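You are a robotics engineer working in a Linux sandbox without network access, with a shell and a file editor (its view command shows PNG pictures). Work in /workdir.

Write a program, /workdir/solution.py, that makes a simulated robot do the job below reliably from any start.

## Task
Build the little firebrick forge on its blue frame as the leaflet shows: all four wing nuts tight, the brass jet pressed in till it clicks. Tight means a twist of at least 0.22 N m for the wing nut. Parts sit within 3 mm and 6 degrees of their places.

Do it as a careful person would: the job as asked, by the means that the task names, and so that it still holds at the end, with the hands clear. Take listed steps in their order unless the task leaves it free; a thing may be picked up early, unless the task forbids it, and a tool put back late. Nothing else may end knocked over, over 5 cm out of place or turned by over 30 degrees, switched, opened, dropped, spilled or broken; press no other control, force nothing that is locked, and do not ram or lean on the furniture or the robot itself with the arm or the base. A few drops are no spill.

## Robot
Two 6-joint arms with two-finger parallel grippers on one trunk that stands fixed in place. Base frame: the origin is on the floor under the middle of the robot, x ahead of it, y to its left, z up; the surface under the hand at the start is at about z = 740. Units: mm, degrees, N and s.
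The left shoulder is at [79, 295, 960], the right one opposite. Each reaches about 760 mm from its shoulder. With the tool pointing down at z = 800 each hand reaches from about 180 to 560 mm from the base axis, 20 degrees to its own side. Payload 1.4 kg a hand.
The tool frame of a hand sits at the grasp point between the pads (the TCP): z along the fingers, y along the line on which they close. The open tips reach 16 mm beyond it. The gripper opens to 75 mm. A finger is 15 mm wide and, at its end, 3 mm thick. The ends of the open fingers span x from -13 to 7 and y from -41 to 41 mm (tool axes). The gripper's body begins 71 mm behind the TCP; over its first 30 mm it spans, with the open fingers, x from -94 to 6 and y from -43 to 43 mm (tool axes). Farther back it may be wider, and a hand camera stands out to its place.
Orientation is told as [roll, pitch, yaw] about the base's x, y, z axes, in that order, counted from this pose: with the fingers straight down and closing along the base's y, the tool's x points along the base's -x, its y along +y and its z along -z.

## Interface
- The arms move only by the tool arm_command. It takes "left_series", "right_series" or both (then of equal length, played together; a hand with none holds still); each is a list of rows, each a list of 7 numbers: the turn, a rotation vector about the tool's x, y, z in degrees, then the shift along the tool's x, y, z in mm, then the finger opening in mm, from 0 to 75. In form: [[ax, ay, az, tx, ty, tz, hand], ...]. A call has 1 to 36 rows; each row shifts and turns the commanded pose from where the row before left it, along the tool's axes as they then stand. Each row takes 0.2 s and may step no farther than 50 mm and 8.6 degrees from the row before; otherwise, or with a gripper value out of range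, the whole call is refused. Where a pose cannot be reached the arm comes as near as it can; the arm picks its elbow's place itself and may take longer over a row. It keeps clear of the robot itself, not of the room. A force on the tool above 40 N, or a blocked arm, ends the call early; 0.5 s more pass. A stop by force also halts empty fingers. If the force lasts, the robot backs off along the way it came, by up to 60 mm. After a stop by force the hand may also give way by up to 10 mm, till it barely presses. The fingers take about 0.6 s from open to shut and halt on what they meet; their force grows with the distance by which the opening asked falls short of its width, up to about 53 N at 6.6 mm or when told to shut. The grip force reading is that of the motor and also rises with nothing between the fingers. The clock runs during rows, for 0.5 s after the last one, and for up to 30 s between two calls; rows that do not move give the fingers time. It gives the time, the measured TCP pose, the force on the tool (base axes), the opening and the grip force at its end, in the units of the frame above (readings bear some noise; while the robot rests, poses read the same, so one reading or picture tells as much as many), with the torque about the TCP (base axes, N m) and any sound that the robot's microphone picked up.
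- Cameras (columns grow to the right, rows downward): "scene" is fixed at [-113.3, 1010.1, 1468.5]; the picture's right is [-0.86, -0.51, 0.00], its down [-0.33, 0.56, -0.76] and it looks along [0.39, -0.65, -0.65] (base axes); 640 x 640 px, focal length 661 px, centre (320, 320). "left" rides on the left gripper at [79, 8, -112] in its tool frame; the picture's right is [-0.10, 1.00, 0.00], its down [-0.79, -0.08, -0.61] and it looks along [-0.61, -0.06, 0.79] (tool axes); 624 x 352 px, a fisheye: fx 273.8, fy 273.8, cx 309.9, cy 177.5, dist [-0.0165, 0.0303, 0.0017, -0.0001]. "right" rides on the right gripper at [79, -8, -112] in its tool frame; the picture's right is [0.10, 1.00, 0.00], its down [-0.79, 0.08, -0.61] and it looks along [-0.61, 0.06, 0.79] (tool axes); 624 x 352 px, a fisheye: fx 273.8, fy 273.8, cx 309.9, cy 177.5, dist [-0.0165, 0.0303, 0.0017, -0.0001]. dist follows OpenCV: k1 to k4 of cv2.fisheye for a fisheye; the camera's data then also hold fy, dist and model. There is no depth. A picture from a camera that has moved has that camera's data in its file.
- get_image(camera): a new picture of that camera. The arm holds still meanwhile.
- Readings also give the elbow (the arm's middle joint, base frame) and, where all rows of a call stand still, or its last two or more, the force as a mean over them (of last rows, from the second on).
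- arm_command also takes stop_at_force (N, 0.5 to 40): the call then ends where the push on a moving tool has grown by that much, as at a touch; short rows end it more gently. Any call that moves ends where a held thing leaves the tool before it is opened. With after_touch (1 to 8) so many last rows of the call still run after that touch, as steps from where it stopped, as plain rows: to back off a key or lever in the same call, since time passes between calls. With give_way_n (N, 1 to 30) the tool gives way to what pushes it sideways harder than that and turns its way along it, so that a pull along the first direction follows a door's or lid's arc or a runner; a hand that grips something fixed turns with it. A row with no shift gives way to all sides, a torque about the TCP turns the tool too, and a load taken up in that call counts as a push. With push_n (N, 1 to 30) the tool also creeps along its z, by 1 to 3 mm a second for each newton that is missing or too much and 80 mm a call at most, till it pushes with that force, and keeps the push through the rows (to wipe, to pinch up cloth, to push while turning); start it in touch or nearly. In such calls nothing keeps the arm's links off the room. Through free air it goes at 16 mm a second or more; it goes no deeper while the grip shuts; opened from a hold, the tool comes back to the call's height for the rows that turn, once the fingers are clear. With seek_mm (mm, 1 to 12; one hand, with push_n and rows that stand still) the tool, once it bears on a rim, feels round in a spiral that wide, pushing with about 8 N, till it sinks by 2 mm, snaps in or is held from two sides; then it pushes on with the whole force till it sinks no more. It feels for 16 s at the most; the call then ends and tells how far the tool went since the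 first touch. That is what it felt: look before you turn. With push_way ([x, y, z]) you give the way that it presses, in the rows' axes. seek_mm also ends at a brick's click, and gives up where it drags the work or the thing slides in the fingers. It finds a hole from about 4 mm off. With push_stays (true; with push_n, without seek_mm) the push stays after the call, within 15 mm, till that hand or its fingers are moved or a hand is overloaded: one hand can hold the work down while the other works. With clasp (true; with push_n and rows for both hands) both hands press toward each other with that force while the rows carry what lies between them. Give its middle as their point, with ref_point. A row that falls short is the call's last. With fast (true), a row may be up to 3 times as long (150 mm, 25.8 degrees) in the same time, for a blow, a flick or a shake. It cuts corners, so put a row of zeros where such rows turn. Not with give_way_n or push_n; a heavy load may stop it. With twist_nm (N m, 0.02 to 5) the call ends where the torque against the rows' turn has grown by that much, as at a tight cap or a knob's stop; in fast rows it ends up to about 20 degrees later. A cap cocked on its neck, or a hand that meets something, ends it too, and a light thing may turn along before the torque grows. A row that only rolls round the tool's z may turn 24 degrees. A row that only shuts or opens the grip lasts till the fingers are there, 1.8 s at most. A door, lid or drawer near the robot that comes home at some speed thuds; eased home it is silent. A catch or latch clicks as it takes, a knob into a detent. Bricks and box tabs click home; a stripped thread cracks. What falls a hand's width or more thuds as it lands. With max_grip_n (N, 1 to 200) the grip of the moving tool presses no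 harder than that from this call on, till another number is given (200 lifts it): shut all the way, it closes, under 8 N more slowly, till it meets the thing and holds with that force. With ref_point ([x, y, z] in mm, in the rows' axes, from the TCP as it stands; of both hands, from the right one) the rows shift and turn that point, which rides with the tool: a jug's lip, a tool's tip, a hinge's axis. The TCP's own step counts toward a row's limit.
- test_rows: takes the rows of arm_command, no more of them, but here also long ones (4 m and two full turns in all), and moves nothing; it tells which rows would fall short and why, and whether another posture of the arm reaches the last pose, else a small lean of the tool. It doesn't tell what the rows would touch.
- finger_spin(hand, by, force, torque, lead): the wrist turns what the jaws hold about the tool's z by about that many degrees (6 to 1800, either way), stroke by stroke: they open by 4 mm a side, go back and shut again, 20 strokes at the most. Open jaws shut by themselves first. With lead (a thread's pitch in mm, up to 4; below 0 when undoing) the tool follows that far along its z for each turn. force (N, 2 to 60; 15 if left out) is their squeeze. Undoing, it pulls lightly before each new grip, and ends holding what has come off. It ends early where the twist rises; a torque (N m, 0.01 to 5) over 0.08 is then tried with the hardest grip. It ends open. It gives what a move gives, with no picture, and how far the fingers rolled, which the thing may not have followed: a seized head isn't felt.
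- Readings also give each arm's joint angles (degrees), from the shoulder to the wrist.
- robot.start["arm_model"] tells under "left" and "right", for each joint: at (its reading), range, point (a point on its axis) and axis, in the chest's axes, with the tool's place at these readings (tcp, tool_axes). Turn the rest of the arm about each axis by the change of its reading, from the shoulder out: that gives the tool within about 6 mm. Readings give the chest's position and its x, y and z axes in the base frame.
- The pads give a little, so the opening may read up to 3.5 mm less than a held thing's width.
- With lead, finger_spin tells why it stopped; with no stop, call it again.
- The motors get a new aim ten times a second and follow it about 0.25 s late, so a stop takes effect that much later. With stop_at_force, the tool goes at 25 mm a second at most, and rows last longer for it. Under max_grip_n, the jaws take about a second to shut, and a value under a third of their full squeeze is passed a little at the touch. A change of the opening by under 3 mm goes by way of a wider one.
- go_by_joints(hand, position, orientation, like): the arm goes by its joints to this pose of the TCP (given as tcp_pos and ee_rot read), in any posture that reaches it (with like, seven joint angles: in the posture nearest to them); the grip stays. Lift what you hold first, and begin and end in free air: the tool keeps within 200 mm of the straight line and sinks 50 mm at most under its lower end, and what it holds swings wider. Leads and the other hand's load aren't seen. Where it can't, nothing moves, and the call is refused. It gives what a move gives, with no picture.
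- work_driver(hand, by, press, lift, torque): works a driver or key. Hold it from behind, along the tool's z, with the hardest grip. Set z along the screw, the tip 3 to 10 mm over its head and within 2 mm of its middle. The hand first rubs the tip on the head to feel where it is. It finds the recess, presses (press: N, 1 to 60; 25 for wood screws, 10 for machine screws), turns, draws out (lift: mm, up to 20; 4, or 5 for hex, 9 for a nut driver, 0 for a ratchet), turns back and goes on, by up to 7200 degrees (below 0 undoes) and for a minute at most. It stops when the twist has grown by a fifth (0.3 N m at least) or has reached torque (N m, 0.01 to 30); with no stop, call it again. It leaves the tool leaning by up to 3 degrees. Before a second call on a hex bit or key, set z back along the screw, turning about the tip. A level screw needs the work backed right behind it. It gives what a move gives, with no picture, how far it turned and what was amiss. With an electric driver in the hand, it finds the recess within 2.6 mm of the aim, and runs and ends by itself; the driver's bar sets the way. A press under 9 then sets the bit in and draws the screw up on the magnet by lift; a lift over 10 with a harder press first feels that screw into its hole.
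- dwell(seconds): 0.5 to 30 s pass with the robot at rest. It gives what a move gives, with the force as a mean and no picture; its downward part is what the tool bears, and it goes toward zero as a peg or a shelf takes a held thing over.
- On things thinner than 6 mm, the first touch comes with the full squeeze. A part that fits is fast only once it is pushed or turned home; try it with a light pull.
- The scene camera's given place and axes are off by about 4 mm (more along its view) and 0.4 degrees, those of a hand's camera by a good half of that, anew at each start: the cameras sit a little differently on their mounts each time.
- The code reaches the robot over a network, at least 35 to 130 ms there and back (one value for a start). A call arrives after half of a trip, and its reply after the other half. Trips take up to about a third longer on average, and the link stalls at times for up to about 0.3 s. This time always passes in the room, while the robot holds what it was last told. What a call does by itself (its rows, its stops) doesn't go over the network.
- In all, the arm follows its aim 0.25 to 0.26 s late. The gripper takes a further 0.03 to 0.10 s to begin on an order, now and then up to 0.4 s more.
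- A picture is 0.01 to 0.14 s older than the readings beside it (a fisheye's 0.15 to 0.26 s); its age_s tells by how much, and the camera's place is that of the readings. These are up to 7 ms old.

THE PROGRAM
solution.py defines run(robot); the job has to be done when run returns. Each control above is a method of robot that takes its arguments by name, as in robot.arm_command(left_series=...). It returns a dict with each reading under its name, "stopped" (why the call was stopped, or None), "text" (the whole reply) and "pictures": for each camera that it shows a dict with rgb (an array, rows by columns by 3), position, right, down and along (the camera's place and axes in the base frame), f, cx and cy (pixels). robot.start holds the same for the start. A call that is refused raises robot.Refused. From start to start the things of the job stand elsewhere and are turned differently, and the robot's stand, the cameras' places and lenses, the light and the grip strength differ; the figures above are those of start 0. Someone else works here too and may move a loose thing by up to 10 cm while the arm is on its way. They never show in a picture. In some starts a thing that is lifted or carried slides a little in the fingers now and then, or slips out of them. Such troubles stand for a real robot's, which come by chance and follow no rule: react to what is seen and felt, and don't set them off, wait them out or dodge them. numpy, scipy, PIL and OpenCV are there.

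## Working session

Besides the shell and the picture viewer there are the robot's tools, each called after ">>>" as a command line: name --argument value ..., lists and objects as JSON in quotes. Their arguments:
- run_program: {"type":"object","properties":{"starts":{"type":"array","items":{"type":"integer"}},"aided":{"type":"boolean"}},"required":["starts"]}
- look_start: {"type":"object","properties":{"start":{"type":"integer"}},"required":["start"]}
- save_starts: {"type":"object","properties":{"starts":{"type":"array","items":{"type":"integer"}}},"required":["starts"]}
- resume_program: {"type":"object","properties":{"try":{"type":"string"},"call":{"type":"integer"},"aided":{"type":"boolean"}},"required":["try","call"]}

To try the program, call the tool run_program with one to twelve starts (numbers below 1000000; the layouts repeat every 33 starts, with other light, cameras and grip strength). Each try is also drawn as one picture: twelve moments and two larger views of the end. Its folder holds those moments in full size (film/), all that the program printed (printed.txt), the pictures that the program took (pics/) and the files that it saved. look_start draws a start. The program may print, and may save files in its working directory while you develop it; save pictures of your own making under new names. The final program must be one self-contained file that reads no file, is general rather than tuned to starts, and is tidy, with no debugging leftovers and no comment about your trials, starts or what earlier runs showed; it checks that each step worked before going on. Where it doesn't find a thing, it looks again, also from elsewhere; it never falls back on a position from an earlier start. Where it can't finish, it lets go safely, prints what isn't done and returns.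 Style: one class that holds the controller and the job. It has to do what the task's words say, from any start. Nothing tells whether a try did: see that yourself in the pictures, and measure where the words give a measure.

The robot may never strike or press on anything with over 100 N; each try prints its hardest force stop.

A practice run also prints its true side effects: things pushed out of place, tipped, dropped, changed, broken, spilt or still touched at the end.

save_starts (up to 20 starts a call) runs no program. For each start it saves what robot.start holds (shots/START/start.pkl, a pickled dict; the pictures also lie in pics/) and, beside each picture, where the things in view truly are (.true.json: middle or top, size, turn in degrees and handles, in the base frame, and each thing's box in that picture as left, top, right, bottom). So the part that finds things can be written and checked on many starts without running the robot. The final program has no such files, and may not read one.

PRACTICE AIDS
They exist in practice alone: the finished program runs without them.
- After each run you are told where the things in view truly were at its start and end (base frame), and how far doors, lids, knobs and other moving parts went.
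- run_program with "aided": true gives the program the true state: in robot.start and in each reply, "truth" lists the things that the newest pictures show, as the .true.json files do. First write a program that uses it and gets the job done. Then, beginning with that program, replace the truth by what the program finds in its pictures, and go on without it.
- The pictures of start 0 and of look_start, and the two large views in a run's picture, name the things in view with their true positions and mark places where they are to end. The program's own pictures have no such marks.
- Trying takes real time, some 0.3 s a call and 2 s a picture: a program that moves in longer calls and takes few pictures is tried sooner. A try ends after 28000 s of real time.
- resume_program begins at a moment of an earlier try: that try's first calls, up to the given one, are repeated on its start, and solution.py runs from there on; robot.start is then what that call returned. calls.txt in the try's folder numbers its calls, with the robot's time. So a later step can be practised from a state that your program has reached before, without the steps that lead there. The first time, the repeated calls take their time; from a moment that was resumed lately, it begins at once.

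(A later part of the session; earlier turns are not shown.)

```bash
cd /workdir && cat src/g_move.py
```

```text
    # ------------------------------------------------------------ planning ways

    def posture(self, arm, tools):
        """The joint readings at which the tool truly has these poses, and their spare range."""
        q, spare = backward(arm.base, inverse(self.foot(arm)) @ tools)
        q = q - arm.errors[OFFSET]
        return q, np.minimum(spare, np.minimum(q - JOINT_LOW, JOINT_HIGH - q).min(-1) + 2)

    def tool_at(self, arm, q):
        return self.foot(arm) @ forward(arm.base, q + arm.errors[OFFSET])

    def obstacles(self, arm, but=(), partner=True):
        table = self.table
        room = [(TRUNK, np.eye(4)), (SLAB, shift(z=TABLE_Z)),
                (SLAB, shift(y=table.right + 8) @ turn('x', -90)),
                (SLAB, shift(table.back) @ turn('y', -90))]
        return (room + partner * self.arm_bodies(self.other(arm))
                + [(SHAPES[t.kind], self.where(t)) for t in self.things
                   if t is not arm.held and t not in but])

    def clearance(self, arm, tools, opening, obstacles, load=None, far=15.):
        """For each tool pose, how far the arm and its load (shape, pose in hand) keep off."""
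        links = link_poses(arm.base, backward(arm.base, tools)[0])[1:4]
        palm, *fingers = self.hand_bodies(tools, opening)
        bodies = ([(*finger, 0) for finger in fingers] + [(*palm, 3), (CAMERA_ARM, tools, 2)]
                  + [(*link, 5) for link in zip(ARM_LINKS[1:], links[1:])])
        if load:
            bodies.append((load[0], tools @ load[1], 0))
        least = np.full(len(tools), far)
        for form, poses, extra in bodies:
            middles = apply(poses, form.centre[None])[:, 0]
            for other, pose in obstacles:
                near = (least > -8) & (norm(middles - apply(pose, other.centre))
                                       < form.radius + other.radius + far)
                if near.any():
                    margin = extra - 15 * bool(load and form is load[0] and other is TRUNK)
                    least[near] = np.minimum(
                        least[near], gaps(form, poses[near], other, pose, far + extra) - margin)
        return least

    def route(self, arm, goal, partner=True):
        """Postures that lead to the goal pose with nothing in the way, or None."""
        obstacles = self.obstacles(arm, partner=partner)
        load = arm.held and (SHAPES[arm.held.kind], arm.held.pose)
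        opening = arm.opening if load else arm.grip

        def room(q):
            return self.clearance(arm, self.tool_at(arm, q), opening, obstacles, load, 20.)

        ends = np.array([arm.tool, goal])
        nodes = self.posture(arm, ends)[0]
        tight = room(nodes)
        stops = [tool_pose(arm.base, q[0], reach, z, tilt, q[5]) for q in nodes for reach, z, tilt
                 in ((420, 930, 10), (270, 990, 0), (430, 1040, 25), (330, 1110, 30))]
        for (end, q), up in itertools.product(zip(ends, nodes), (30, 65, 105, 145, 190)):
            pivot = shift(*end[:3, 3]) @ turn('z', q[0])
            raised = shift(z=up) @ pivot @ turn('y', np.arange(0, -50, -7)) @ inverse(pivot) @ end
            stops.append(raised[(self.posture(arm, raised)[1] > 1).argmax()])
        q, spare = self.posture(arm, np.array(stops))
        nodes = np.vstack([nodes, q[(spare > 0) & (room(q) > min(tight.min() - 2, 4))]])
        lengths = np.abs((nodes[:, None] - nodes) * (1.3, 1.5, 1.2, .5, 1, 1)).max(2) + 12
        costs, checked = lengths.copy(), set()
        while True:
            way = cheapest_way(costs)
            if way is None:
                return None
            legs = set(zip(way, way[1:])) - checked
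            if not legs:
                return nodes[way]
            i, j = max(legs, key=lambda leg: (leg[1] == 1, leg[0] == 0))
            q = np.linspace(nodes[i], nodes[j], 3 * int(lengths[i, j] / 3))
            q = np.vstack([q[:1], q[np.repeat(room(q[1::3]) < 20, 3)]])
            free, off = room(q), np.abs(q[:, None] - nodes[:2]).max(2)
            liked, needed = (np.minimum((tight - 2 + off * slope).min(1), most)
                             for slope, most in ((.5, 16), (.05, 4)))
            graze = max(0, *(needed - free))
            costs[i, j] += (np.inf if graze > 1.5 + self.whim
                            else max(0, *(liked - free)) ** 2 + 200 * graze)
            checked.add((i, j))

    # ------------------------------------------------------------ moving

    def order(self, arm, q):
        """The joint angles to command for a posture, allowing for the weight that bends the arm."""
        load = self.load_torques(arm, q)
        return (q - load / STIFFNESS
                - arm.errors[GIVE] * (own_weight_torques(arm.base, q) + load))

    def play(self, orders, **options):
        """Sends rows of joint angles for one arm or both. Tells whether they ran to their end."""
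        present = {arm: backward(arm.base, arm.aim)[0] for arm in orders}
        lead = max(len(line(arm.aim, forward(arm.base, orders[arm][0]), 25.)) for arm in orders)
        orders = {arm: [*np.linspace(present[arm], rows[0], lead + 1)[1:-1], *rows]
                  for arm, rows in orders.items()}
        count = max(len(rows) for rows in orders.values())
        for part in np.array_split(np.arange(count), -(-count // 36)):
            series = {}
            for arm, rows in orders.items():
                poses = [arm.aim, *forward(arm.base, np.take(rows, part, 0, mode='clip'))]
                steps = [step_between(A, B) for A, B in zip(poses, poses[1:])]
                series[arm.hand + '_series'] = [
                    np.r_[step[3:] / DEG, step[:3], arm.grip].round(5).tolist() for step in steps]
                arm.aim = poses[-1]
            reply = self.robot.arm_command(**series, **options)
            self.take_readings(reply)
            self.listen(reply)
            if reply['stopped']:
                self.trace('stop', reply['stopped'])
                for arm in orders:
                    arm.aim = forward(arm.base, arm.q)
                    self.anchor(arm)
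                    self.check_grip(arm)
                return False
        return True

    def listen(self, reply):
        """Notes the snap of the jet going home, and the pop of its coming out again."""
        sound = str(reply.get('heard'))
        if sound.rfind('snap') != sound.rfind('pop'):
            self.clicked = sound.rfind('snap') > sound.rfind('pop')

    def rows(self, arm, path, pace, least=2, start=None):
        """Rows that lead from the present command, or from start, through these postures."""
        orders = np.array([self.order(arm, q) for q in path])
        if start is None:
            start = backward(arm.base, arm.aim)[0]
        return eased(orders + np.linspace(start - orders[0], 0, len(path)), pace, least)

    def rows_along(self, arm, way, pace):
        rows = [None]
        for a, b in zip(way, way[1:]):
            rows += list(self.rows(arm, np.linspace(a, b, 16), pace, start=rows[-1]))
        return rows[1:]

    def travel(self, goals):
        """Takes one arm or both through free air to their goal poses."""
        ways = {arm: self.route(arm, goal, len(goals) == 1) for arm, goal in goals.items()}
        if any(way is None for way in ways.values()):
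            raise Setback('no free way')
        if not self.play({arm: self.rows_along(arm, way, 45) for arm, way in ways.items()}):
            raise Setback(self.reply['stopped'])
        for arm in goals:
            self.check_command(arm)
            if any(np.abs(self.strain(arm))[[0, 4]] > (1.3, 2.6)):
                raise Setback('the arm is held up on its way')

    def check_command(self, arm):
        """In free air, more strain than friction explains means that a row has fallen short."""
        if (np.abs(self.strain(arm)) > FRICTION + .8).any():
            self.trace('  excess', self.strain(arm))
            self.anchor(arm)
            self.trace('  then', self.strain(arm))

    def anchor(self, arm):
        """Makes sure that the robot's commanded pose is the one that is kept here."""
        R = arm.aim @ DOWN
        angles = np.arctan2(R[2, 1], R[2, 2]), -np.arcsin(R[2, 0]), np.arctan2(R[1, 0], R[0, 0])
        try:
            reply = self.robot.go_by_joints(
                hand=arm.hand, position=R[:3, 3].tolist(), orientation=np.degrees(angles).tolist(),
                like=self.reply[arm.hand + '_joint angles'])
        except self.robot.Refused as refusal:
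            self.trace('  anchor refused', refusal)
            reply = self.robot.dwell(seconds=.5)
        self.take_readings(reply)

    def go_home(self, arm):
        home = tool_pose(arm.base, 12 + 24 * arm.side, 225, 990)
        if norm((arm.tool - home)[:3, 3]) > 30:
            self.travel({arm: home})

    def reach(self, arm, goal):
        """Takes a hand to the goal, with the other one out of the way."""
        self.go_home(self.other(arm))
        self.travel({arm: goal})

    def straight_rows(self, arm, goal, pace=14., least=2, start=None):
        """Rows for a straight move, each joint led by as much as its friction holds it back."""
        start = arm.tool if start is None else start
        path, spare = self.posture(arm, np.array([start, *line(start, goal)]))
        if spare[-1] < min(spare[0] - .5, -2):
            raise Setback('the place is out of reach')
        orders = np.array([self.order(arm, q) for q in path])
        return eased(orders, pace, least) + .9 * np.clip(path[-1] - path[0], -FRICTION, FRICTION)

    def glide(self, arm, goal, pace=14.):
        return self.play({arm: self.straight_rows(arm, goal, pace)})

    def lift(self, arm, height, pace=14., way=EZ):
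        """Raises a hand by that much, or as far as it can."""
        poses = shift(*np.outer(way, np.linspace(height, 0, 12))) @ arm.tool
        spare = self.posture(arm, poses)[1]
        self.glide(arm, poses[(spare >= min(spare[-1], 1)).argmax()], pace)

    @staticmethod
    def thrust(arm, point, force):
        """What has to be added to the joints' command for a force at a point."""
        return joint_torques(arm.base, arm.q, point, force) / STIFFNESS

    def relax(self, arm):
        self.play({arm: [arm.q + arm.lag / 2, arm.q]})

    def settle(self, arm, goal, within, point=FINGERTIP, height=1.3, twist=1.5):
        """Corrects the command till a point of the tool is where it is at the goal pose.

        The last bit is left to the wrist, whose joints move in the smallest jerks.
        """
        for count in range(7):
            miss = apply(goal, point) - apply(arm.tool, point)
            spin = (arm.tool[:3, :3] @ step_between(arm.tool, goal)[3:])[2] / DEG
            loose = 1 + count / 6
            if max(norm(miss[:2]) / within, abs(miss[2]) / height, abs(spin) / twist) < loose:
                break
            if abs(miss[2]) > height * loose or norm(miss[:2]) > 3:
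                change = .8 * np.diff(self.posture(arm, np.array([arm.tool, goal]))[0], axis=0)[0]
            else:
                level = shift(*apply(arm.tool, point))
                J = adjoint(inverse(level) @ arm.tool) @ jacobian(arm.base, arm.q)
                J = J[[0, 1, 5], 3:] * [[1 / within], [1 / within], [1 / DEG / twist]]
                change = np.r_[0, 0, 0, 1.1 * np.linalg.solve(
                    J.T @ J + .2 * np.eye(3), J.T @ np.r_[miss[:2] / within, spin / twist])]
            strain = self.strain(arm)
            lead = .7 * np.clip(2 * change, -FRICTION, FRICTION)
            wanted = change + np.where((lead - strain) * change > .05, lead, strain)
            change = np.clip(wanted, -.6 - 1.5 * FRICTION, .6 + 1.5 * FRICTION) - strain
            if np.abs(change).max() < .02:
                break
            self.play({arm: [arm.q + arm.lag + change]})
        self.trace('  settle', count, miss, spin)
        return norm(apply(goal, point) - apply(arm.tool, point))

    def grip(self, arm, opening, **options):
        arm.grip = float(np.clip(opening, 0, 75))
        self.play({arm: [arm.q + arm.lag]}, **options)

    def look(self, arm):
        """Takes a picture with a hand's camera."""
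        picture = self.robot.get_image(camera=arm.hand)['pictures'][arm.hand]
        self.views = self.views[-23:] + [self.make_view(arm, picture)]
        return self.views[-1]

    def observe(self, arm, moved=None, doubt=SHOVE):
        """Looks, and tells whether a thing that may have moved by about the doubt was seen."""
        if moved:
            moved.doubt += doubt
        self.sight_all(self.look(arm))
        return bool(moved and moved.fit and moved.fit.good)

    def survey(self):
        """Looks over the table with both hands and finds everything on it."""
        self.things, self.views = [], []
        for pair in SURVEY:
            self.travel({arm: tool_pose(arm.base, bearing, reach, 990, tilt,
                                        roll + self.dice.uniform(-20, 20) * min(self.whim, 1))
                         for arm, (bearing, reach, tilt, roll) in zip(self.arms, pair)})
            for arm in self.arms:
                self.sight_fingers(self.look(arm))
        if not self.find_frame():
            raise Setback('the frame is not to be seen')
        self.find_table()
        self.find_leaflet()
        for kind in SHAPES:
            self.find(kind, self.views, self.whole_table())
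            if kind == 'bar':
                for view in self.revisit(self.views):
                    self.sight_all(view)
        self.surveyed = True

    def look_at(self, spot, size, but=None):
        """Looks with a free hand, from somewhere near, at an area of that size around a spot."""
        points, plans = spot + circle(size, 0)[:-1:8], []
        bodies = [(TRUNK, np.eye(4), 0.),
                  *((SHAPES[t.kind], self.where(t), -1.) for t in self.things if t is not but)]
        for arm in self.arms:
            bearing = np.degrees(np.arctan2(*(spot - arm.base)[1::-1]))
            choices = self.dice.uniform((bearing - 25, 220, spot[2] + 35, 0, -70),
                                        (bearing + 25, 620, 1020, 45, 70), (400, 5))
            tools = np.array([tool_pose(arm.base, *choice) for choice in choices])
            tools = tools[(self.posture(arm, tools)[1] > 4) & (arm.held is None)]
            tools = tools[self.clearance(arm, tools, 75, self.obstacles(arm, partner=False),
                                         far=30.) > 29]
            for tool in tools:
                back = inverse(tool @ CAMERA[arm.hand])
                local = apply(back, points)
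                hand = [(*body, 2.) for body in self.hand_bodies(tool, 75)]
                shown = (in_picture(self.views[0].lens, project(self.views[0].lens, local))
                         & ~hidden(local, [(form, back @ T, grow) for form, T, grow in bodies + hand]))
                plans.append((shown.mean() / max(norm(local).mean(), 150 + 1.3 * size), arm, tool))
        for _, arm, tool in sorted(plans, key=lambda plan: -plan[0])[:1]:
            arm.grip = 75
            self.reach(arm, tool)
            self.observe(arm)

    def look_over(self, thing, enough=.58):
        """Takes a close look at a thing, and tells whether it is there."""
        form = SHAPES[thing.kind]
        thing.doubt, thing.fit = thing.doubt + SHOVE, None
        self.look_at(apply(self.where(thing), form.centre), form.radius / 2, thing)
        return bool(thing.fit and thing.fit.good and thing.fit.met > enough)

    def search(self, kind):
        """Looks for a missing thing around where it was last, and then all over the table."""
        hints = np.array(self.hints.pop(kind, [(400, -200, 0)])[:3]) * (1, 1, 0) + TABLE_Z * EZ
        spots = self.whole_table()[30:-50:55, 45:-20:55].reshape(-1, 3)
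        spots = [*np.repeat(hints, 2, 0), *hints[0] + circle(90, 0)[:-1:14],
                 *spots[np.argsort(norm(spots - hints[0]))]]
        for count, spot in enumerate(spots):
            if not self.missing(kind):
                return
            self.trace('SEARCH', kind, spot)
            self.look_at(spot + 10 * EZ, 60)
            if count:
                enough = max(.68 + .1 * (kind in BRICKS) - count / 30, .54)
                thing = self.find_fallen(kind, self.views[-min(count + 1, 4):], spot, enough)
                if thing and not self.look_over(thing, max(enough - .03, .58)):
                    self.things.remove(thing)
        if self.missing(kind):
            self.hints[kind] = list(hints)
            raise Setback(f'a {kind} is not to be found')
```

```bash
cd /workdir && grep -n -E "SETBACK|DONE|LOST" runs/051_start188/log.txt | cut -c1-170; cat runs/051_start188/printed.txt | tail -20
```

```text
122:[82 135] SETBACK setting the frame up the nut is not where it was
133:[100 150] SETBACK setting the frame up the hand does not get down to the nut
330:[163 248] DONE flat [ 1.2  0.2 -0.1]
355:[185 281] DONE flat [  0.9 -10.2  -0. ]
458:[289 385] DONE flat [ 0.9 -1.8  0.9]
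480:[308 415] DONE long [-0.6 -1.8 -0. ]
530:[354 467] DONE long [ 0.4 -0.1  0.8]
563:[378 500] DONE short [ 0.3  1.1 -0. ]
597:[414 550] DONE flat [-0.5 -0.2  0.1]
667:[488 629] DONE bored [ 1.  -0.   1.2]
724:[539 684] DONE flat [-0.5 -0.3  0.1]
763:[568 720] DONE bar [ 0. -0. -0.]
787:[588 749] DONE bar [-0.  0. -0.]
830:[653 887] DONE nut [-0.3 -0.2 -3.2]
835:[656 893] SETBACK part 13, nut the nut is not where it was
839:[662 897] LOST nut 4 [ 291.1 -379.5  740. ]
992:[844 1319] DONE nut [-0.1 -0.  -7. ]
1037:[902 1453] DONE nut [-0.3  0.4 -3.4]
1130:[1067 1847] DONE nut [-0.1 -0.6 -5.9]
1140:[1076 1860] SETBACK part 16, nozzle the nozzle is not in the hand
1247:[1118 1913] DONE nozzle [ 2.6 -2.4  0.9]
1277:[1141 1944] DONE pipe [0.3 0.1 1.2]
1309:[1165 1977] DONE bell [ 1.7 -0.8  1.1]
1345:[1205 2025] SETBACK part 19, jet the jet is not in the hand
1674:[1247 2147] SETBACK part 19, jet the jet is not where it was
1870:[1291 2212] SETBACK part 19, jet the jet is not in the hand
2797:[1389 2468] SETBACK part 19, jet a jet is not to be found
3688:[1488 2738] SETBACK part 19, jet a jet is not to be found
4291:[1579 2974] SETBACK part 19, jet a jet is not to be found
4918:[1683 3260] SETBACK part 19, jet a jet is not to be found
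5776:[1780 3537] SETBACK part 19, jet a jet is not to be found
setting the frame up: the nut is not where it was
setting the frame up: the hand does not get down to the nut
part 13, nut: the nut is not where it was
part 16, nozzle: the nozzle is not in the hand
part 19, jet: the jet is not in the hand
part 19, jet: the jet is not where it was
part 19, jet: the jet is not in the hand
part 19, jet: a jet is not to be found
part 19, jet: a jet is not to be found
part 19, jet: a jet is not to be found
part 19, jet: a jet is not to be found
part 19, jet: a jet is not to be found
Not done: a nut seems to sit 4 mm off its place.
Not done: a nozzle seems to sit 6 mm off its place.
Not done: a pipe seems to sit 9 mm off its place.
Not done: a bell seems to sit 8 mm off its place.
Not done: part 19, jet, and all after it.
```

```bash
cd /workdir && sed -n 1131,1146p runs/051_start188/log.txt | cut -c1-220; echo ...; sed -n 1200,1350p runs/051_start188/log.txt | cut -c1-220
```

```text
[1067 1847] CHECKPOINT part 16, nozzle 05:58:04 137
[1067 1847] FETCH nozzle 21.83 [11, 12]
[1067 1847] PICK nozzle right [ 740.2 -221.6  788.5] tilt 52 [ 5.   0.  37.9] [ 8.3 71.6 48.9  4.3 -7.  -7.2]
[1069 1852]   see nozzle 290 0.67 0.46
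[1070 1852]   settle 1 [ 2.7  0.6 -4.1] 0.13
[1072 1854]   see nozzle 298 0.71 0.40
[1072 1854]   settle 0 [ 1.1 -0.7  0.6] -0.14
[1074 1857]   grip 28.30
[1075 1860] stop stopped in row 6 (right hand): the held thing left the tool; the commanded pose is now the measured one
[1076 1860] SETBACK part 16, nozzle the nozzle is not in the hand
[1079 1862]   see frame 332 0.81 0.80
[1082 1864]   see
[1082 1864] CHECKPOINT part 16, nozzle 05:58:26 138
[1082 1864] SEARCH nozzle [ 754.8 -220.7  740. ]
[1084 1867]   see
[1084 1867] SEARCH nozzle [ 754.8 -220.7  740. ]
...
[1086 1871] confirm nozzle [ 726.8 -221.7] 0.62
[1086 1871] confirm nozzle [ 726.8 -221.7] 0.61
[1086 1871] confirm nozzle [ 726.8 -221.7] 0.62
[1086 1871] confirm nozzle [ 726.8 -221.7] 0.62
[1086 1871] confirm nozzle [ 726.8 -221.7] 0.61
[1086 1871] confirm nozzle [ 726.8 -221.7] 0.61
[1086 1871] FOUND nozzle [ 740.4 -222.3  740. ] 0.00 0.71 50
[1088 1876]   see frame 66 0.87 0.70 nozzle 296 0.69 0.49
[1088 1876] FETCH nozzle 23.67 [11, 12]
[1088 1876] PICK nozzle right [ 732.6 -222.2  788.5] tilt 52 [ 5.  -0.  37.9] [ 8.1 68.7 54.9  0.7 -5.4 -5.8]
[1090 1879]   see nozzle 292 0.67 0.48
[1091 1880]   settle 1 [ 1.3 -0.9 -2. ] -0.23
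[1093 1881]   see nozzle 298 0.69 0.40
[1093 1881]   settle 0 [ 0.3  1.  -0.3] -0.13
[1095 1885]   grip 28.30
[1097 1886]   see nozzle 264 0.68 0.51
[1097 1886]   inhand [-0.1  0.2  0.1  0.1  0.3 -0. ]
[1097 1886] BRING [389.9 -15.3 858.2] [ 39.4   5.6 130.4 -12.3   8.8   4.5]
[1098 1891]   excess [ 0.2 -0.9 -0.  -1.2  0.2  0.3]
[1099 1892]   then [ 0.2 -0.8 -0.  -1.2  0.2  0.3]
[1100 1892]   see frame 63 0.78 0.62 ~ bored 218 0.74 0.92 nozzle 264 0.80 0.84
[1100 1892]   inhand [ 0.  0. -0. -0. -0.  0.]
[1100 1892] CHECKPOINT held nozzle 05:59:10 143
[1102 1894]   see frame 91 0.73 0.64 bored 157 0.63 0.78 nozzle 228 0.82 0.92
[1102 1894]   inhand [ 0. -0. -0.  0. -0. -0.]
[1102 1894]   peck 20.70 [ 1.5 -0.8] -> [-1.9  2.4 12.3] [ 1.1  0.9 -0. ] [-0.   0.5  0.5 -0.2 -0.   0. ] ray [ 0.7 -0.6 -0.3]
[1104 1897]   see frame 94 0.68 0.62 bored 90 0.56 0.56 nozzle 92 0.72 0.97
[1104 1897]   inhand [-1.6 -0.2 -0.2 -0.2  1.  -0. ]
[1104 1897]   peck -2 [ 1.5 -0.8] -> [ 0.7 -1.1 -0.2] [0.1 0.5 0. ] [ 0.3  1.8  1.2  0.7 -0.3 -0.2] ray [ 0.8 -0.6 -0.3]
[1106 1899]   see frame 99 0.75 0.65 bored 90 0.53 0.53 nozzle 107 0.59 0.95
[1106 1899]   inhand [ 0.9 -0.1  0.1 -0.1 -1.7 -0.2]
[1106 1899]   peck -1 [-0.1  0.4] -> [ 1.  -0.2  0.4] [-1.6 -1.3 -0. ] [-0.1  1.3  0.7  0.3  0.1 -0.2] ray [ 0.8 -0.6 -0.3]
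[1108 1902]   see frame 92 0.72 0.67 bored 113 0.50 0.51 nozzle 95 0.65 0.93
[1108 1902]   inhand [-2.1  0.1 -0.7  0.2  0.5  0.9]
[1108 1902]   peck -1 [-0.9  0.8] -> [-1.3  1.9 -0.6] [-0.1 -0.   0. ] [-0.1  1.2  0.6  0.6  0.1 -0.2] ray [ 0.8 -0.6 -0.3]
[1110 1904]   see frame 93 0.68 0.57 flat! 34 0.23 0.98 ~ long! 57 0.33 0.00 ~ bored! 110 0.37 0.53 nozzle 120 0.72 0.95
[1110 1904]   inhand [-2.2  0.4  0.2  0.8  1.1  0.3]
[1110 1904]   peck -1 [0.1 0.1] -> [-1.7  2.5 -0.4] [ 1.2  0.4 -0. ] [-0.   1.3  0.7 -0.1  0.  -0.1] ray [ 0.8 -0.6 -0.3]
[1112 1907]   see frame 93 0.69 0.57 flat! 33 0.38 0.77 ~ long! 51 0.33 0.00 ~ short! 45 0.67 0.00 bored 87 0.55 0.59 nozzle 93 0.65 0.96
[1112 1907]   inhand [-1.4  0.3  0.4  0.4 -0.  -0.6]
[1112 1907]   peck -1 [ 1.3 -1. ] -> [-2.4  2.5 -0. ] [ 0.9 -0.3  0. ] [ 0.1  1.6  0.8 -0.8 -0.3  0.2] ray [ 0.8 -0.6 -0.3]
[1114 1909]   see frame 93 0.65 0.58 flat! 28 0.19 0.98 ~ long! 54 0.34 0.00 ~ short! 43 0.68 0.00 bored 109 0.48 0.49 nozzle 100 0.60 0.97
[1114 1909]   inhand [-1.4  0.3 -0.5  0.5 -0.6  0.4]
[1114 1909]   peck -1 [ 2.3 -2.2] -> [-3.1  3.4 -0.6] [ 1.  -0.4  0. ] [ 0.2  1.9  0.9 -1.8 -0.4  0.2] ray [ 0.8 -0.6 -0.3]
[1117 1913]   released 44.40
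[1118 1913]   see frame 91 0.72 0.72 bored 182 0.69 0.91 nozzle 256 0.83 0.89
[1118 1913] PUT nozzle [ 0.8 -1.2  0.6] [-0.4  0.1 -0. ] 0.83
[1118 1913] DONE nozzle [ 2.6 -2.4  0.9]
[1118 1913] CHECKPOINT part 17, pipe 06:00:20 145
[1118 1913] FETCH pipe 25.12 [8, 9]
[1118 1913] PICK pipe right [ 411.9 -375.7  826.9] tilt 20 [ 0.6 -0.2 56.9] [-11.7  17.2 121.6  17.3  -1.7  -7.6]
[1120 1918]   see frame 129 0.89 0.86 pipe 201 0.73 0.46
[1121 1919]   settle 1 [ 0.2  0.6 -1.6] 0.00
[1123 1920]   see frame 52 0.90 0.96 pipe 242 0.77 0.57
[1123 1920]   settle 0 [ 0.9 -0.1 -0.1] -0.04
[1125 1924]   grip 20.30
[1127 1926]   see frame 128 0.89 0.85 pipe 158 0.75 0.48
[1127 1926]   inhand [ 0.1 -0.1  0.4 -0.1  0.4  0. ]
[1127 1926] BRING [391.7 -14.1 884.2] [ 42.1  25.4  78.5  52.4  -2.4 -13.6]
[1129 1930]   see frame 65 0.74 0.53 bored 184 0.82 0.99 pipe 158 0.75 0.59 nozzle 246 0.81 0.93
[1129 1930]   inhand [ 0. -0. -0. -0.  0.  0.]
[1129 1930] CHECKPOINT held pipe 06:00:48 146
[1131 1933]   see frame 62 0.78 0.59 bored 185 0.83 0.97 pipe 130 0.78 0.65 nozzle 238 0.83 0.86
[1131 1933]   inhand [ 0. -0. -0.  0.  0.  0.]
[1131 1933]   peck 17 [ 2.4 -1.8] -> [-0.4  0.4 11.6] [ 0.4  0.3 -0. ] [ 0.  -0.1  0.1  0.3  0.  -0. ] ray [ 0.4 -0.5 -0.8]
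[1133 1935]   see frame 64 0.73 0.57 bored 188 0.81 0.96 pipe 114 0.78 0.74 nozzle 238 0.83 0.85
[1133 1935]   inhand [ 0.  0. -0.  0.  0.  0.]
[1133 1935]   peck -2 [ 2.4 -1.8] -> [-0.4  0.4  0.1] [-0.1 -0.   0. ] [ 0.   0.8  0.9 -0.2  0.1 -0.1] ray [ 0.4 -0.5 -0.8]
[1135 1937]   see frame 70 0.74 0.55 bored 189 0.82 0.98 pipe 113 0.81 0.70 nozzle 236 0.85 0.85
[1135 1937]   inhand [ 0.  0. -0.  0.  0. -0.]
[1135 1937]   peck -1 [-0.3  0.3] -> [-0.3  0.3  0.2] [-0.4 -0.4  0. ] [ 0.   0.6  0.8  0.1  0.1 -0. ] ray [ 0.4 -0.5 -0.8]
[1137 1940]   see frame 73 0.77 0.53 bored 190 0.80 0.98 pipe 113 0.81 0.73 nozzle 237 0.84 0.86
[1137 1940]   inhand [ 0. -0. -0.  0.  0.  0.]
[1137 1940]   peck -1 [-1.1  1.2] -> [-0.3  0.4  0.1] [-0.4 -0.4 -0. ] [-0.1  0.6  0.7  0.1  0.1  0.1] ray [ 0.4 -0.5 -0.8]
[1140 1944]   released 36.40
[1141 1944]   see frame 61 0.74 0.57 bored 185 0.80 0.97 pipe 169 0.84 0.74 nozzle 232 0.81 0.90
[1141 1944] PUT pipe [-1.4  1.9  0. ] [ 0.5  0.8 -0. ] 0.84
[1141 1944] DONE pipe [0.3 0.1 1.2]
[1141 1944] CHECKPOINT part 18, bell 06:01:33 147
[1141 1944] FETCH bell 24.82 [6, 8]
[1141 1944] PICK bell right [ 530.7 -500.8  790.5] tilt 28 [ 1.6 -0.6 35.6] [-23.8  44.3  89.6  14.2   1.9   1.7]
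[1143 1949]   see bell 319 0.87 1.00
[1144 1950]   settle 1 [ 2.4 -0.9  0.3] -0.38
[1146 1952]   see bell 333 0.83 0.99
[1146 1952]   settle 0 [ 0.5 -0.3 -1.1] -0.21
[1148 1955]   grip 49.30
[1150 1957]   see bell 295 0.78 0.99
[1150 1957]   inhand [-0.   0.2  0.3 -0.1  0.1  0.5]
[1150 1957] BRING [389.2 -16.3 951.2] [40.7 17.2 81.3 49.6  5.2  5.3]
[1151 1962]   excess [ 0.1  0.1  0.5 -1.4  0.1  0.1]
[1152 1963]   then [ 0.1  0.1  0.4 -1.3  0.   0.1]
[1153 1963]   see frame 18 0.87 0.99 bored 125 0.79 0.98 bell 296 0.80 0.99 pipe 124 0.85 0.67 nozzle 201 0.82 0.88
[1153 1963]   inhand [ 0. -0. -0.  0.  0.  0.]
[1153 1963] CHECKPOINT held bell 06:02:00 147
[1155 1966]   see frame 23 0.85 0.98 bored 132 0.81 0.97 bell 296 0.81 0.98 pipe 73 0.85 0.53 nozzle 224 0.81 0.83
[1155 1966]   inhand [-0. -0. -0.  0.  0.  0.]
[1155 1966]   peck 15 [0.6 0.5] -> [ 0.4  0.3 18.3] [-0.5 -0.5  0. ] [ 0.   0.4  0.7  0.3 -0.1 -0.1] ray [ 0.6 -0.5 -0.6]
[1157 1968]   see frame 24 0.83 0.98 bored 134 0.82 0.99 bell 296 0.81 0.98 pipe 77 0.82 0.61 nozzle 229 0.77 0.83
[1157 1968]   inhand [ 0. -0. -0.  0.  0.  0.]
[1157 1968]   peck 15 [-0.2  0.8] -> [-0.6 -0.9 18.4] [-0.5 -0.5  0. ] [-0.1  0.5  0.6  0.3 -0.1  0. ] ray [ 0.6 -0.5 -0.6]
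[1159 1971]   see frame 30 0.79 0.85 bored 153 0.84 0.95 bell 296 0.82 0.98 pipe 51 0.77 0.47 nozzle 237 0.81 0.85
[1159 1971]   inhand [ 0. -0. -0.  0.  0.  0.]
[1159 1971]   peck 15 [0.7 0.5] -> [-2.6  3.2  4.5] [1.3 1.1 0. ] [ 0.  -0.6 -0.2 -0.1 -0.1 -0. ] ray [ 0.6 -0.4 -0.7]
[1161 1973]   see frame 26 0.83 0.93 bored 150 0.78 0.91 bell 296 0.82 0.98 pipe 57 0.85 0.53 nozzle 236 0.78 0.79
[1161 1973]   inhand [ 0. -0. -0.  0.  0.  0.]
[1161 1973]   peck -2 [0.7 0.5] -> [ 1.6 -2.6  0.7] [-0.2 -0.3 -0. ] [ 0.1  0.1  1.4  0.  -0.2 -0.1] ray [ 0.6 -0.5 -0.6]
[1164 1977]   released 65.50
[1165 1977]   see frame 14 0.83 0.98 bored 117 0.84 0.95 bell 325 0.85 0.98 pipe 41 0.82 0.33 nozzle 170 0.81 0.84
[1165 1977] PUT bell [ 1.5 -2.   0.7] [-0.   0.1 -0. ] 0.85
[1165 1977] DONE bell [ 1.7 -0.8  1.1]
[1165 1977] CHECKPOINT part 19, jet 06:02:41 148
[1165 1977] FETCH jet 22.97 [7, 8]
[1165 1977] PICK jet right [ 372.3 -453.1  777.5] tilt 28 [ 1.6 -0.6 22.6] [-27.5  18.6 137.5  -8.    4.1   6.2]
[1167 1982]   see jet 133 0.83 1.00
[1168 1983]   settle 1 [ 0.4 -1.  -2.2] -0.32
[1170 1985]   see jet 156 0.79 0.92
[1172 1987]   settle 2 [ 0.7 -0.3  0.7] 0.02
[1174 1990]   grip 14.30
[1176 1992]   see jet 118 0.85 0.81
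[1176 1992]   inhand [ 0.8 -0.1  0.  -0.   0.5 -0.1]
[1176 1992] BRING [390.4 -15.2 988.6] [ 43.   17.9  74.9  55.1  -4.8 -13.7]
[1178 1997]   see frame 40 0.81 0.94 bored 113 0.83 0.99 bell 312 0.86 0.98 pipe 34 0.71 0.11 jet 116 0.79 0.70 nozzle 103 0.78 0.83
[1178 1997]   inhand [ 0. -0. -0. -0. -0. -0.]
[1178 1997] CHECKPOINT held jet 06:03:09 149
[1180 1999]   see frame 39 0.83 0.92 bored 134 0.80 0.98 bell 295 0.85 0.97 pipe 39 0.81 0.30 jet 113 0.77 0.60 nozzle 153 0.79 0.88
[1180 1999]   inhand [ 0. -0. -0.  0.  0. -0.]
[1180 1999]   peck 9.80 [0.5 0.7] -> [-3.1  0.5 11.8] [-0.3 -0.3 -0. ] [ 0.1  0.4  0.4  0.2  0.1 -0.1] ray [ 0.5 -0.7 -0.6]
[1182 2002]   see frame 38 0.87 0.95 bored 131 0.80 0.99 bell 298 0.86 0.97 pipe 39 0.79 0.31 jet 113 0.76 0.58 nozzle 151 0.78 0.90
[1182 2002]   inhand [ 0. -0. -0.  0.  0.  0.]
[1182 2002]   peck 9.80 [1.9 1. ] -> [-0.8  1.2 11.8] [-0.4 -0.2  0. ] [ 0.1  0.4  0.3  0.2  0.2 -0.1] ray [ 0.5 -0.7 -0.6]
[1184 2004]   see frame 39 0.82 0.78 bored 144 0.79 0.98 bell 281 0.84 0.98 pipe 39 0.79 0.27 jet 100 0.81 0.63 nozzle 182 0.79 0.90
[1184 2004]   inhand [ 0. -0. -0. -0. -0.  0.]
[1184 2004]   peck 9.80 [ 2.9 -0.9] -> [ 1.2 -1.3  4.9] [0.3 0.5 0. ] [-0.1 -0.2 -0.1  0.3  0.3  0. ] ray [ 0.4 -0.7 -0.6]
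[1186 2006]   see frame 45 0.79 0.80 bored 143 0.83 0.99 bell 281 0.85 0.98 pipe 42 0.83 0.35 jet 80 0.78 0.65 nozzle 182 0.79 0.90
[1186 2006]   inhand [-0.  0.  0.  0.  0.  0.]
[1186 2006]   peck -2 [ 2.9 -0.9] -> [ 2.  -2.8 -1.3] [-0.4 -0.3  0. ] [-0.1  0.4  0.8  0.6  0.5 -0. ] ray [ 0.5 -0.7 -0.6]
[1188 2008]   see frame 45 0.81 0.80 bored 144 0.83 0.99 bell 279 0.84 0.97 pipe 55 0.78 0.31 jet 78 0.77 0.66 nozzle 187 0.79 0.89
[1188 2008]   inhand [-0.  0.  0.  0.  0. -0.]
[1188 2008]   peck -1 [1.7 0.9] -> [ 3.2 -2.  -2.4] [-0.5 -0.1  0. ] [ 0.   1.1  1.1  1.7  0.7 -0.1] ray [ 0.5 -0.7 -0.6]
[1194 2013]   see frame 47 0.79 0.79 bored 139 0.82 0.97 bell 287 0.85 0.99 pipe 50 0.79 0.27 jet 84 0.80 0.61 nozzle 171 0.77 0.89
[1194 2013]   inhand [ 1.4 -0.9  0.5  0.6 -0.9 -0.2]
[1194 2013]   peck -1 [-0.4 -0.3] -> [ 1.7 -2.7 -2.4] [-0.2 -1.3  0. ] [-0.2  1.5  1.5  1.8  0.7  0. ] ray [ 0.5 -0.7 -0.6]
[1200 2019]   see frame 44 0.79 0.85 bored 131 0.81 0.94 bell 291 0.85 0.98 pipe 48 0.77 0.30 jet 96 0.80 0.72 nozzle 147 0.77 0.87
[1200 2019]   inhand [ 0.4  1.3  0.1  0.8 -0.2  0.1]
[1200 2019]   peck -1 [ 1.5 -0.1] -> [ 2.1 -2.9 -2.6] [ 0.3 -1.  -0. ] [ 0.2  3.   2.3  2.1  0.3 -0.2] ray [ 0.4 -0.7 -0.6]
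[1205 2025] SETBACK part 19, jet the jet is not in the hand
[1208 2026]   see frame 329 0.81 0.82
[1211 2028]   see frame 44 0.81 0.87 bored 124 0.80 0.97 bell 324 0.81 0.92 pipe 45 0.78 0.33 nozzle 132 0.77 0.89
[1211 2028] CHECKPOINT part 19, jet 06:04:45 150
[1211 2028] SEARCH jet [392.3 -10.9 740. ]
[1212 2032] arm_command {'heard': 'pop, thud'}
```

```bash
cd /workdir && sed -n 1346,1872p runs/051_start188/log.txt | grep -v -E "cand|fallen |try " | cut -c1-220 | head -150; ls runs/051_start188 | head -30; ls runs/051_start188/film
```

```text
[1208 2026]   see frame 329 0.81 0.82
[1211 2028]   see frame 44 0.81 0.87 bored 124 0.80 0.97 bell 324 0.81 0.92 pipe 45 0.78 0.33 nozzle 132 0.77 0.89
[1211 2028] CHECKPOINT part 19, jet 06:04:45 150
[1211 2028] SEARCH jet [392.3 -10.9 740. ]
[1212 2032] arm_command {'heard': 'pop, thud'}
[1214 2037]   see frame 124 0.80 0.91 ~ bell! 344 0.36 0.01 ~ pipe! 88 0.46 0.08 ~ nozzle! 204 0.28 0.13 ~ rest! 222 0.47 0.46
[1214 2037] SEARCH jet [392.3 -10.9 740. ]
[1216 2040]   see frame 164 0.58 0.82 ~ pipe! 30 0.41 0.11 ~ nozzle! 113 0.35 0.32
[1216 2040] best jet [0. 0. 0.] 0.00 0 0
[1216 2040] best jet [0. 0. 0.] 0.00 0 0
[1216 2040] SEARCH jet [482.3 -10.9 740. ]
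[1218 2046]   see frame 111 0.82 0.59
[1218 2046] best jet [0. 0. 0.] 0.00 0 0
[1218 2046] best jet [0. 0. 0.] 0.00 0 0
[1218 2046] SEARCH jet [339.4  61.9 740. ]
[1220 2052]   see frame 243 0.85 0.82
[1220 2052] best jet [0. 0. 0.] 0.00 0 0
[1220 2052] best jet [0. 0. 0.] 0.00 0 0
[1220 2052] SEARCH jet [364.4 -96.5 740. ]
[1223 2059]   see frame 224 0.74 0.66 pipe! 40 0.40 0.04 ~ rest! 183 0.42 0.35
[1223 2059] best jet [0. 0. 0.] 0.00 0 0
[1223 2059] confirm jet [ 371.6 -243.9] 0.49
[1223 2059] confirm jet [ 357.5 -252.9] 0.50
[1223 2059] confirm jet [ 353.9 -269.3] 0.17
[1223 2059] confirm jet [ 362.9 -283.4] 0.47
[1223 2059] confirm jet [ 379.3 -287. ] 0.52
[1223 2059] confirm jet [ 393.4 -278. ] 0.51
[1223 2059] confirm jet [ 397.  -261.7] 0.16
[1223 2059] confirm jet [ 388.  -247.5] 0.51
[1223 2059] confirm jet [ 328.1 -341.8] 0.18
[1223 2059] best jet [ 381.7 -288.9  747. ] 89.22 0.52 9
[1223 2059] SEARCH jet [448. -55. 740.]
[1225 2066]   see frame 210 0.70 0.63
[1225 2066] confirm jet [400.2 132.1] 0.24
[1225 2066] confirm jet [395.2 116.1] 0.21
[1225 2066] confirm jet [402.9 101.2] 0.18
[1225 2066] confirm jet [418.9  96.2] 0.17
[1225 2066] confirm jet [433.8 103.9] 0.15
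[1225 2066] confirm jet [438.8 119.9] 0.16
[1225 2066] confirm jet [431.1 134.8] 0.17
[1225 2066] confirm jet [415.1 139.8] 0.20
[1225 2066] confirm jet [403.2 132.1] 0.26
[1225 2066] confirm jet [398.2 116.1] 0.21
[1225 2066] confirm jet [405.9 101.2] 0.18
[1225 2066] confirm jet [421.9  96.2] 0.18
[1225 2066] confirm jet [436.8 103.9] 0.15
[1225 2066] confirm jet [441.8 119.9] 0.15
[1225 2066] confirm jet [434.1 134.8] 0.16
[1225 2066] confirm jet [418.1 139.8] 0.17
[1225 2066] best jet [0. 0. 0.] 0.00 0 16
[1225 2066] confirm jet [400.2 132.1] 0.24
[1225 2066] confirm jet [395.2 116.1] 0.21
[1225 2066] confirm jet [402.9 101.2] 0.18
[1225 2066] confirm jet [418.9  96.2] 0.17
[1225 2066] confirm jet [433.8 103.9] 0.15
[1225 2066] confirm jet [438.8 119.9] 0.16
[1225 2066] confirm jet [431.1 134.8] 0.17
[1225 2066] confirm jet [415.1 139.8] 0.20
[1225 2066] confirm jet [403.2 132.1] 0.26
[1225 2066] confirm jet [398.2 116.1] 0.21
[1225 2066] confirm jet [405.9 101.2] 0.18
[1225 2066] confirm jet [421.9  96.2] 0.18
[1225 2066] confirm jet [436.8 103.9] 0.15
[1225 2066] confirm jet [441.8 119.9] 0.15
[1225 2066] confirm jet [434.1 134.8] 0.16
[1225 2066] confirm jet [418.1 139.8] 0.17
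[1225 2066] confirm jet [ 371.2 -232.4] 0.52
[1225 2066] confirm jet [ 357.1 -241.4] 0.18
[1225 2066] confirm jet [ 353.4 -257.8] 0.20
[1225 2066] confirm jet [ 362.4 -271.9] 0.18
[1225 2066] confirm jet [ 378.8 -275.6] 0.48
[1225 2066] confirm jet [ 392.9 -266.6] 0.15
[1225 2066] confirm jet [ 396.6 -250.2] 0.15
[1225 2066] confirm jet [ 387.6 -236.1] 0.14
[1225 2066] confirm jet [ 331.9 -357.5] 0.49
[1225 2066] best jet [ 368.1 -235.7  747.5] 89.47 0.52 25
[1225 2066] SEARCH jet [283. -55. 740.]
[1227 2078]   see frame 119 0.79 0.90 ~ rest! 155 0.50 0.48
[1227 2078] confirm jet [434.1 103. ] 0.50
[1227 2078] confirm jet [440.5  87.5] 0.23
[1227 2078] confirm jet [456.   81.1] 0.16
[1227 2078] confirm jet [471.5  87.5] 0.27
[1227 2078] confirm jet [477.9 103. ] 0.50
[1227 2078] confirm jet [471.5 118.5] 0.18
[1227 2078] confirm jet [456.  124.9] 0.50
[1227 2078] confirm jet [440.5 118.5] 0.29
[1227 2078] confirm jet [437.1 103. ] 0.53
[1227 2078] confirm jet [443.5  87.5] 0.29
[1227 2078] confirm jet [459.   81.1] 0.28
[1227 2078] confirm jet [474.5  87.5] 0.36
[1227 2078] confirm jet [480.9 103. ] 0.50
[1227 2078] confirm jet [474.5 118.5] 0.20
[1227 2078] confirm jet [459.  124.9] 0.50
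[1227 2078] confirm jet [443.5 118.5] 0.34
[1227 2078] best jet [436.9 103.9 748.2] 91.21 0.53 16
[1227 2078] confirm jet [434.1 103. ] 0.50
[1227 2078] confirm jet [440.5  87.5] 0.23
[1227 2078] confirm jet [456.   81.1] 0.16
[1227 2078] confirm jet [471.5  87.5] 0.27
[1227 2078] confirm jet [477.9 103. ] 0.50
[1227 2078] confirm jet [471.5 118.5] 0.18
[1227 2078] confirm jet [456.  124.9] 0.50
[1227 2078] confirm jet [440.5 118.5] 0.29
[1227 2078] confirm jet [437.1 103. ] 0.53
[1227 2078] confirm jet [443.5  87.5] 0.29
[1227 2078] confirm jet [459.   81.1] 0.28
[1227 2078] confirm jet [474.5  87.5] 0.36
[1227 2078] confirm jet [480.9 103. ] 0.50
[1227 2078] confirm jet [474.5 118.5] 0.20
[1227 2078] confirm jet [459.  124.9] 0.50
[1227 2078] confirm jet [443.5 118.5] 0.34
[1227 2078] best jet [436.9 103.9 748.2] 91.21 0.53 16
[1227 2078] SEARCH jet [448. 110. 740.]
[1230 2088]   see frame 234 0.90 0.91
[1230 2088] confirm jet [397.8 216.1] 0.50
[1230 2088] confirm jet [382.9 223.8] 0.20
[1230 2088] confirm jet [366.9 218.8] 0.25
[1230 2088] confirm jet [359.2 203.9] 0.24
[1230 2088] confirm jet [364.2 187.9] 0.31
[1230 2088] confirm jet [379.1 180.2] 0.20
[1230 2088] confirm jet [395.1 185.2] 0.19
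[1230 2088] confirm jet [402.8 200.1] 0.22
[1230 2088] confirm jet [394.8 213.1] 0.50
[1230 2088] confirm jet [379.9 220.8] 0.23
[1230 2088] confirm jet [363.9 215.8] 0.25
[1230 2088] confirm jet [356.2 200.9] 0.25
[1230 2088] confirm jet [361.2 184.9] 0.50
[1230 2088] confirm jet [376.1 177.2] 0.22
[1230 2088] confirm jet [392.1 182.2] 0.20
[1230 2088] confirm jet [399.8 197.1] 0.23
[1230 2088] best jet [0. 0. 0.] 0.00 0 16
[1230 2088] confirm jet [397.8 216.1] 0.50
[1230 2088] confirm jet [382.9 223.8] 0.20
[1230 2088] confirm jet [366.9 218.8] 0.25
[1230 2088] confirm jet [359.2 203.9] 0.24
[1230 2088] confirm jet [364.2 187.9] 0.31
[1230 2088] confirm jet [379.1 180.2] 0.20
[1230 2088] confirm jet [395.1 185.2] 0.19
[1230 2088] confirm jet [402.8 200.1] 0.22
[1230 2088] confirm jet [394.8 213.1] 0.50
[1230 2088] confirm jet [379.9 220.8] 0.23
[1230 2088] confirm jet [363.9 215.8] 0.25
[1230 2088] confirm jet [356.2 200.9] 0.25
[1230 2088] confirm jet [361.2 184.9] 0.50
[1230 2088] confirm jet [376.1 177.2] 0.22
[1230 2088] confirm jet [392.1 182.2] 0.20
[1230 2088] confirm jet [399.8 197.1] 0.23
[1230 2088] confirm jet [397.8 216.1] 0.50
[1230 2088] confirm jet [382.9 223.8] 0.20
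[1230 2088] confirm jet [366.9 218.8] 0.25
calls.txt
ck_0.pkl
ck_1045.pkl
ck_1067.pkl
ck_107.pkl
ck_1082.pkl
ck_1100.pkl
ck_1118.pkl
ck_1129.pkl
ck_1141.pkl
ck_1153.pkl
ck_1165.pkl
ck_1178.pkl
ck_1211.pkl
ck_1253.pkl
ck_1278.pkl
ck_1298.pkl
ck_1395.pkl
ck_146.pkl
ck_1494.pkl
ck_156.pkl
ck_1585.pkl
ck_163.pkl
ck_1689.pkl
ck_173.pkl
ck_1786.pkl
ck_185.pkl
ck_194.pkl
ck_21.pkl
ck_289.pkl
00_0s.png
01_102s.png
02_167s.png
03_339s.png
04_647s.png
05_986s.png
06_1215s.png
07_1667s.png
08_2279s.png
09_2974s.png
10_3309s.png
11_3546s.png
```

```bash
cd /workdir && sed -n 1196,1216p runs/051_start188/calls.txt | cut -c1-260; ls runs/051_start188/pics | sed -n '1,5p'; ls runs/051_start188/pics | wc -l; cat dev/ov.py; cat dev/harness.py
```

```text
1196 2015.7 s arm_command
1197 2016.7 s arm_command
1198 2017.6 s arm_command
1199 2019.0 s arm_command
1200 2019.1 s get_image
1201 2020.2 s arm_command
1202 2021.2 s arm_command
1203 2022.2 s arm_command
1204 2023.2 s arm_command
1205 2024.6 s arm_command
1206 2025.3 s go_by_joints
1207 2026.1 s arm_command
1208 2026.2 s get_image
1209 2027.1 s go_by_joints
1210 2028.3 s arm_command
1211 2028.4 s get_image
1212 2032.0 s arm_command
1213 2037.2 s arm_command
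1214 2037.3 s get_image
1215 2040.4 s arm_command
1216 2040.5 s get_image
000_left.json
000_left.png
000_right.json
000_right.png
000_scene.json
1140
# ov.py RUN SCALE COLS call... : overlays of what the filter believed -> tmp/m.png ; CROP=x0,y0,x1,y1 (in the turned picture)
import sys; sys.path.insert(0,'/workdir/dev')
from lib import *
import json
def load(f):
    out=[]; h=open(f,'rb')
    while True:
        try: out.append(pickle.load(h))
        except EOFError: return out
def picfiles(run):
    calls=[int(l.split()[0].rstrip(':.')) for l in open(f'/workdir/runs/{run}/calls.txt') if 'get_image' in l]
    files=[f for f in sorted(glob.glob(f'/workdir/runs/{run}/pics/*.png'),key=lambda f:int(os.path.basename(f).split('_')[0])) if not os.path.basename(f).startswith('000')]
    return dict(zip(calls[::-1],files[::-1]))
def show(run,n,scale=2,raw=False):
    S=load(f'/workdir/runs/{run}/seen.pkl'); s=min(S[::-1],key=lambda s:abs(s[0]-n))
    n,hand,cam,tool,op,things=s[:6]; f=picfiles(run)[n]
    pic=json.load(open(f[:-4]+'.json')); pic['rgb']=cv2.imread(f)[:,:,::-1]
    b=ForgeBuilder.__new__(ForgeBuilder); b.things=[Record(kind=k,pose=T,parent=None) for k,T in things]
    v=Record(rgb=pic['rgb'],lens=make_lens(pic),camera=cam,robot=[(*x,1.) for x in b.hand_bodies(tool,op)])
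    im=cv2.resize(v.rgb[::-1,::-1,::-1],None,fx=scale,fy=scale,interpolation=cv2.INTER_CUBIC) if raw else overlay(b,v,scale)
    if os.environ.get('CROP'):
        x0,y0,x1,y1=[int(int(x)*scale) for x in os.environ['CROP'].split(',')]; im=im[y0:y1,x0:x1]
    return im,n
if __name__=='__main__':
    R=[show(sys.argv[1],abs(int(n)),int(sys.argv[2]),int(n)<0) for n in sys.argv[4:]]
    mont([r[0] for r in R],'/workdir/tmp/m.png',int(sys.argv[3]),1,[r[1] for r in R])


# ================= development harness
import pickle, time, traceback, sys
np.set_printoptions(precision=1, suppress=True, linewidth=200)
class Wrap:
    def __init__(s, robot, n=0):
        s.r, s.n, s.start, s.Refused, s.t = robot, n, robot.start, robot.Refused, 0
        s.log = open('log.txt', 'w'); s.truth = {}; s.limit = time.time() + 3600
    def __getattr__(s, name):
        def call(**kw):
            s.n += 1
            r = getattr(s.r, name)(**kw)
            s.t = r.get('time', s.t)
            if r.get('truth'):
                s.truth = r['truth']
                with open('truth.pkl', 'ab') as f: pickle.dump((s.n, s.t, s.truth), f)
            if time.time() > s.limit: raise SystemError('wall clock')
            extra = {k: v for k, v in r.items() if not k.startswith(('left_', 'right_', 'left joints', 'right joints', 'chest', 'time', 'text', 'truth', 'pictures', 'taken', 'stopped', 'age'))}
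            if extra: print(f'[{s.n} {s.t:.0f}]', name, extra, file=s.log, flush=True)
            return r
        return call
class Pk(pickle.Pickler):
    def persistent_id(s, o):
        if o is Record: return 'R'
        for k, f in enumerate(FORMS):
            if o is f: return k
class Un(pickle.Unpickler):
    def persistent_load(s, k): return Record if k == 'R' else FORMS[k]
FORMS = [PALM, CAMERA_ARM, *FINGERS.values(), *ARM_LINKS]
KIND = {'forge frame':'frame','flat firebrick':'flat','bored firebrick':'bored','long firebrick':'long','short firebrick':'short','clamp bar':'bar','burner nozzle':'nozzle','burner pipe':'pipe','air bell':'bell','wing nut':'nut','burner rest':'rest'}
class Dev(ForgeBuilder):
    def trace(s, *w):
        print(f'[{s.robot.n} {s.robot.t:.0f}]', *['%.2f' % x if isinstance(x, float) else x for x in w], file=s.robot.log, flush=True)
    def checkpoint(s, name):
        s.trace('CHECKPOINT', name, time.strftime('%H:%M:%S'), '%.0f' % time.process_time())
        d = {k: v for k, v in s.__dict__.items() if k != 'robot'}
        if name != 'survey': d['views'] = []
        Pk(open(f'ck_{s.robot.n}.pkl', 'wb')).dump(d)
    def play(s, orders, **k):
        r = ForgeBuilder.play(s, orders, **k)
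        with open('moves.pkl', 'ab') as f:
            for a in orders: pickle.dump((s.robot.n, a.hand, a.q, a.lag, s.load_torques(a, a.q), s.reply[a.hand + '_ft_force'], s.reply[a.hand + '_torque'], a.opening, a.held and a.held.kind, a.base, a.tool), f)
        return r
    def find_fallen(s, kind, views, spot, enough):
        Pk(open(f'ff_{s.robot.n}.pkl', 'wb')).dump(({k: v for k, v in s.__dict__.items() if k not in ('robot', 'views')}, kind, views, spot))
        return ForgeBuilder.find_fallen(s, kind, views, spot, enough)
    def look(s, arm):
        v = ForgeBuilder.look(s, arm); v.n = s.robot.n
        return v
    def sight_all(s, view, *a, **k):
        r = ForgeBuilder.sight_all(s, view, *a, **k)
        s.place_view(view)
        with open('seen.pkl', 'ab') as f:
            pickle.dump((view.n, view.arm.hand, view.camera, view.arm.tool, view.arm.opening, [(t.kind, s.where(t)) for t in s.things], view.arm.q, view.arm.lag, view.arm.errors), f)
        return r
def begin(robot, resume=None):
    if resume:
        import glob
        n = resume[1]; b = Dev.__new__(Dev); b.__dict__ = Un(open(f'/workdir/runs/{resume[0]}/ck_{n}.pkl', 'rb')).load(); b.robot = Wrap(robot, n)
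        return b
    return Dev(Wrap(robot))
```

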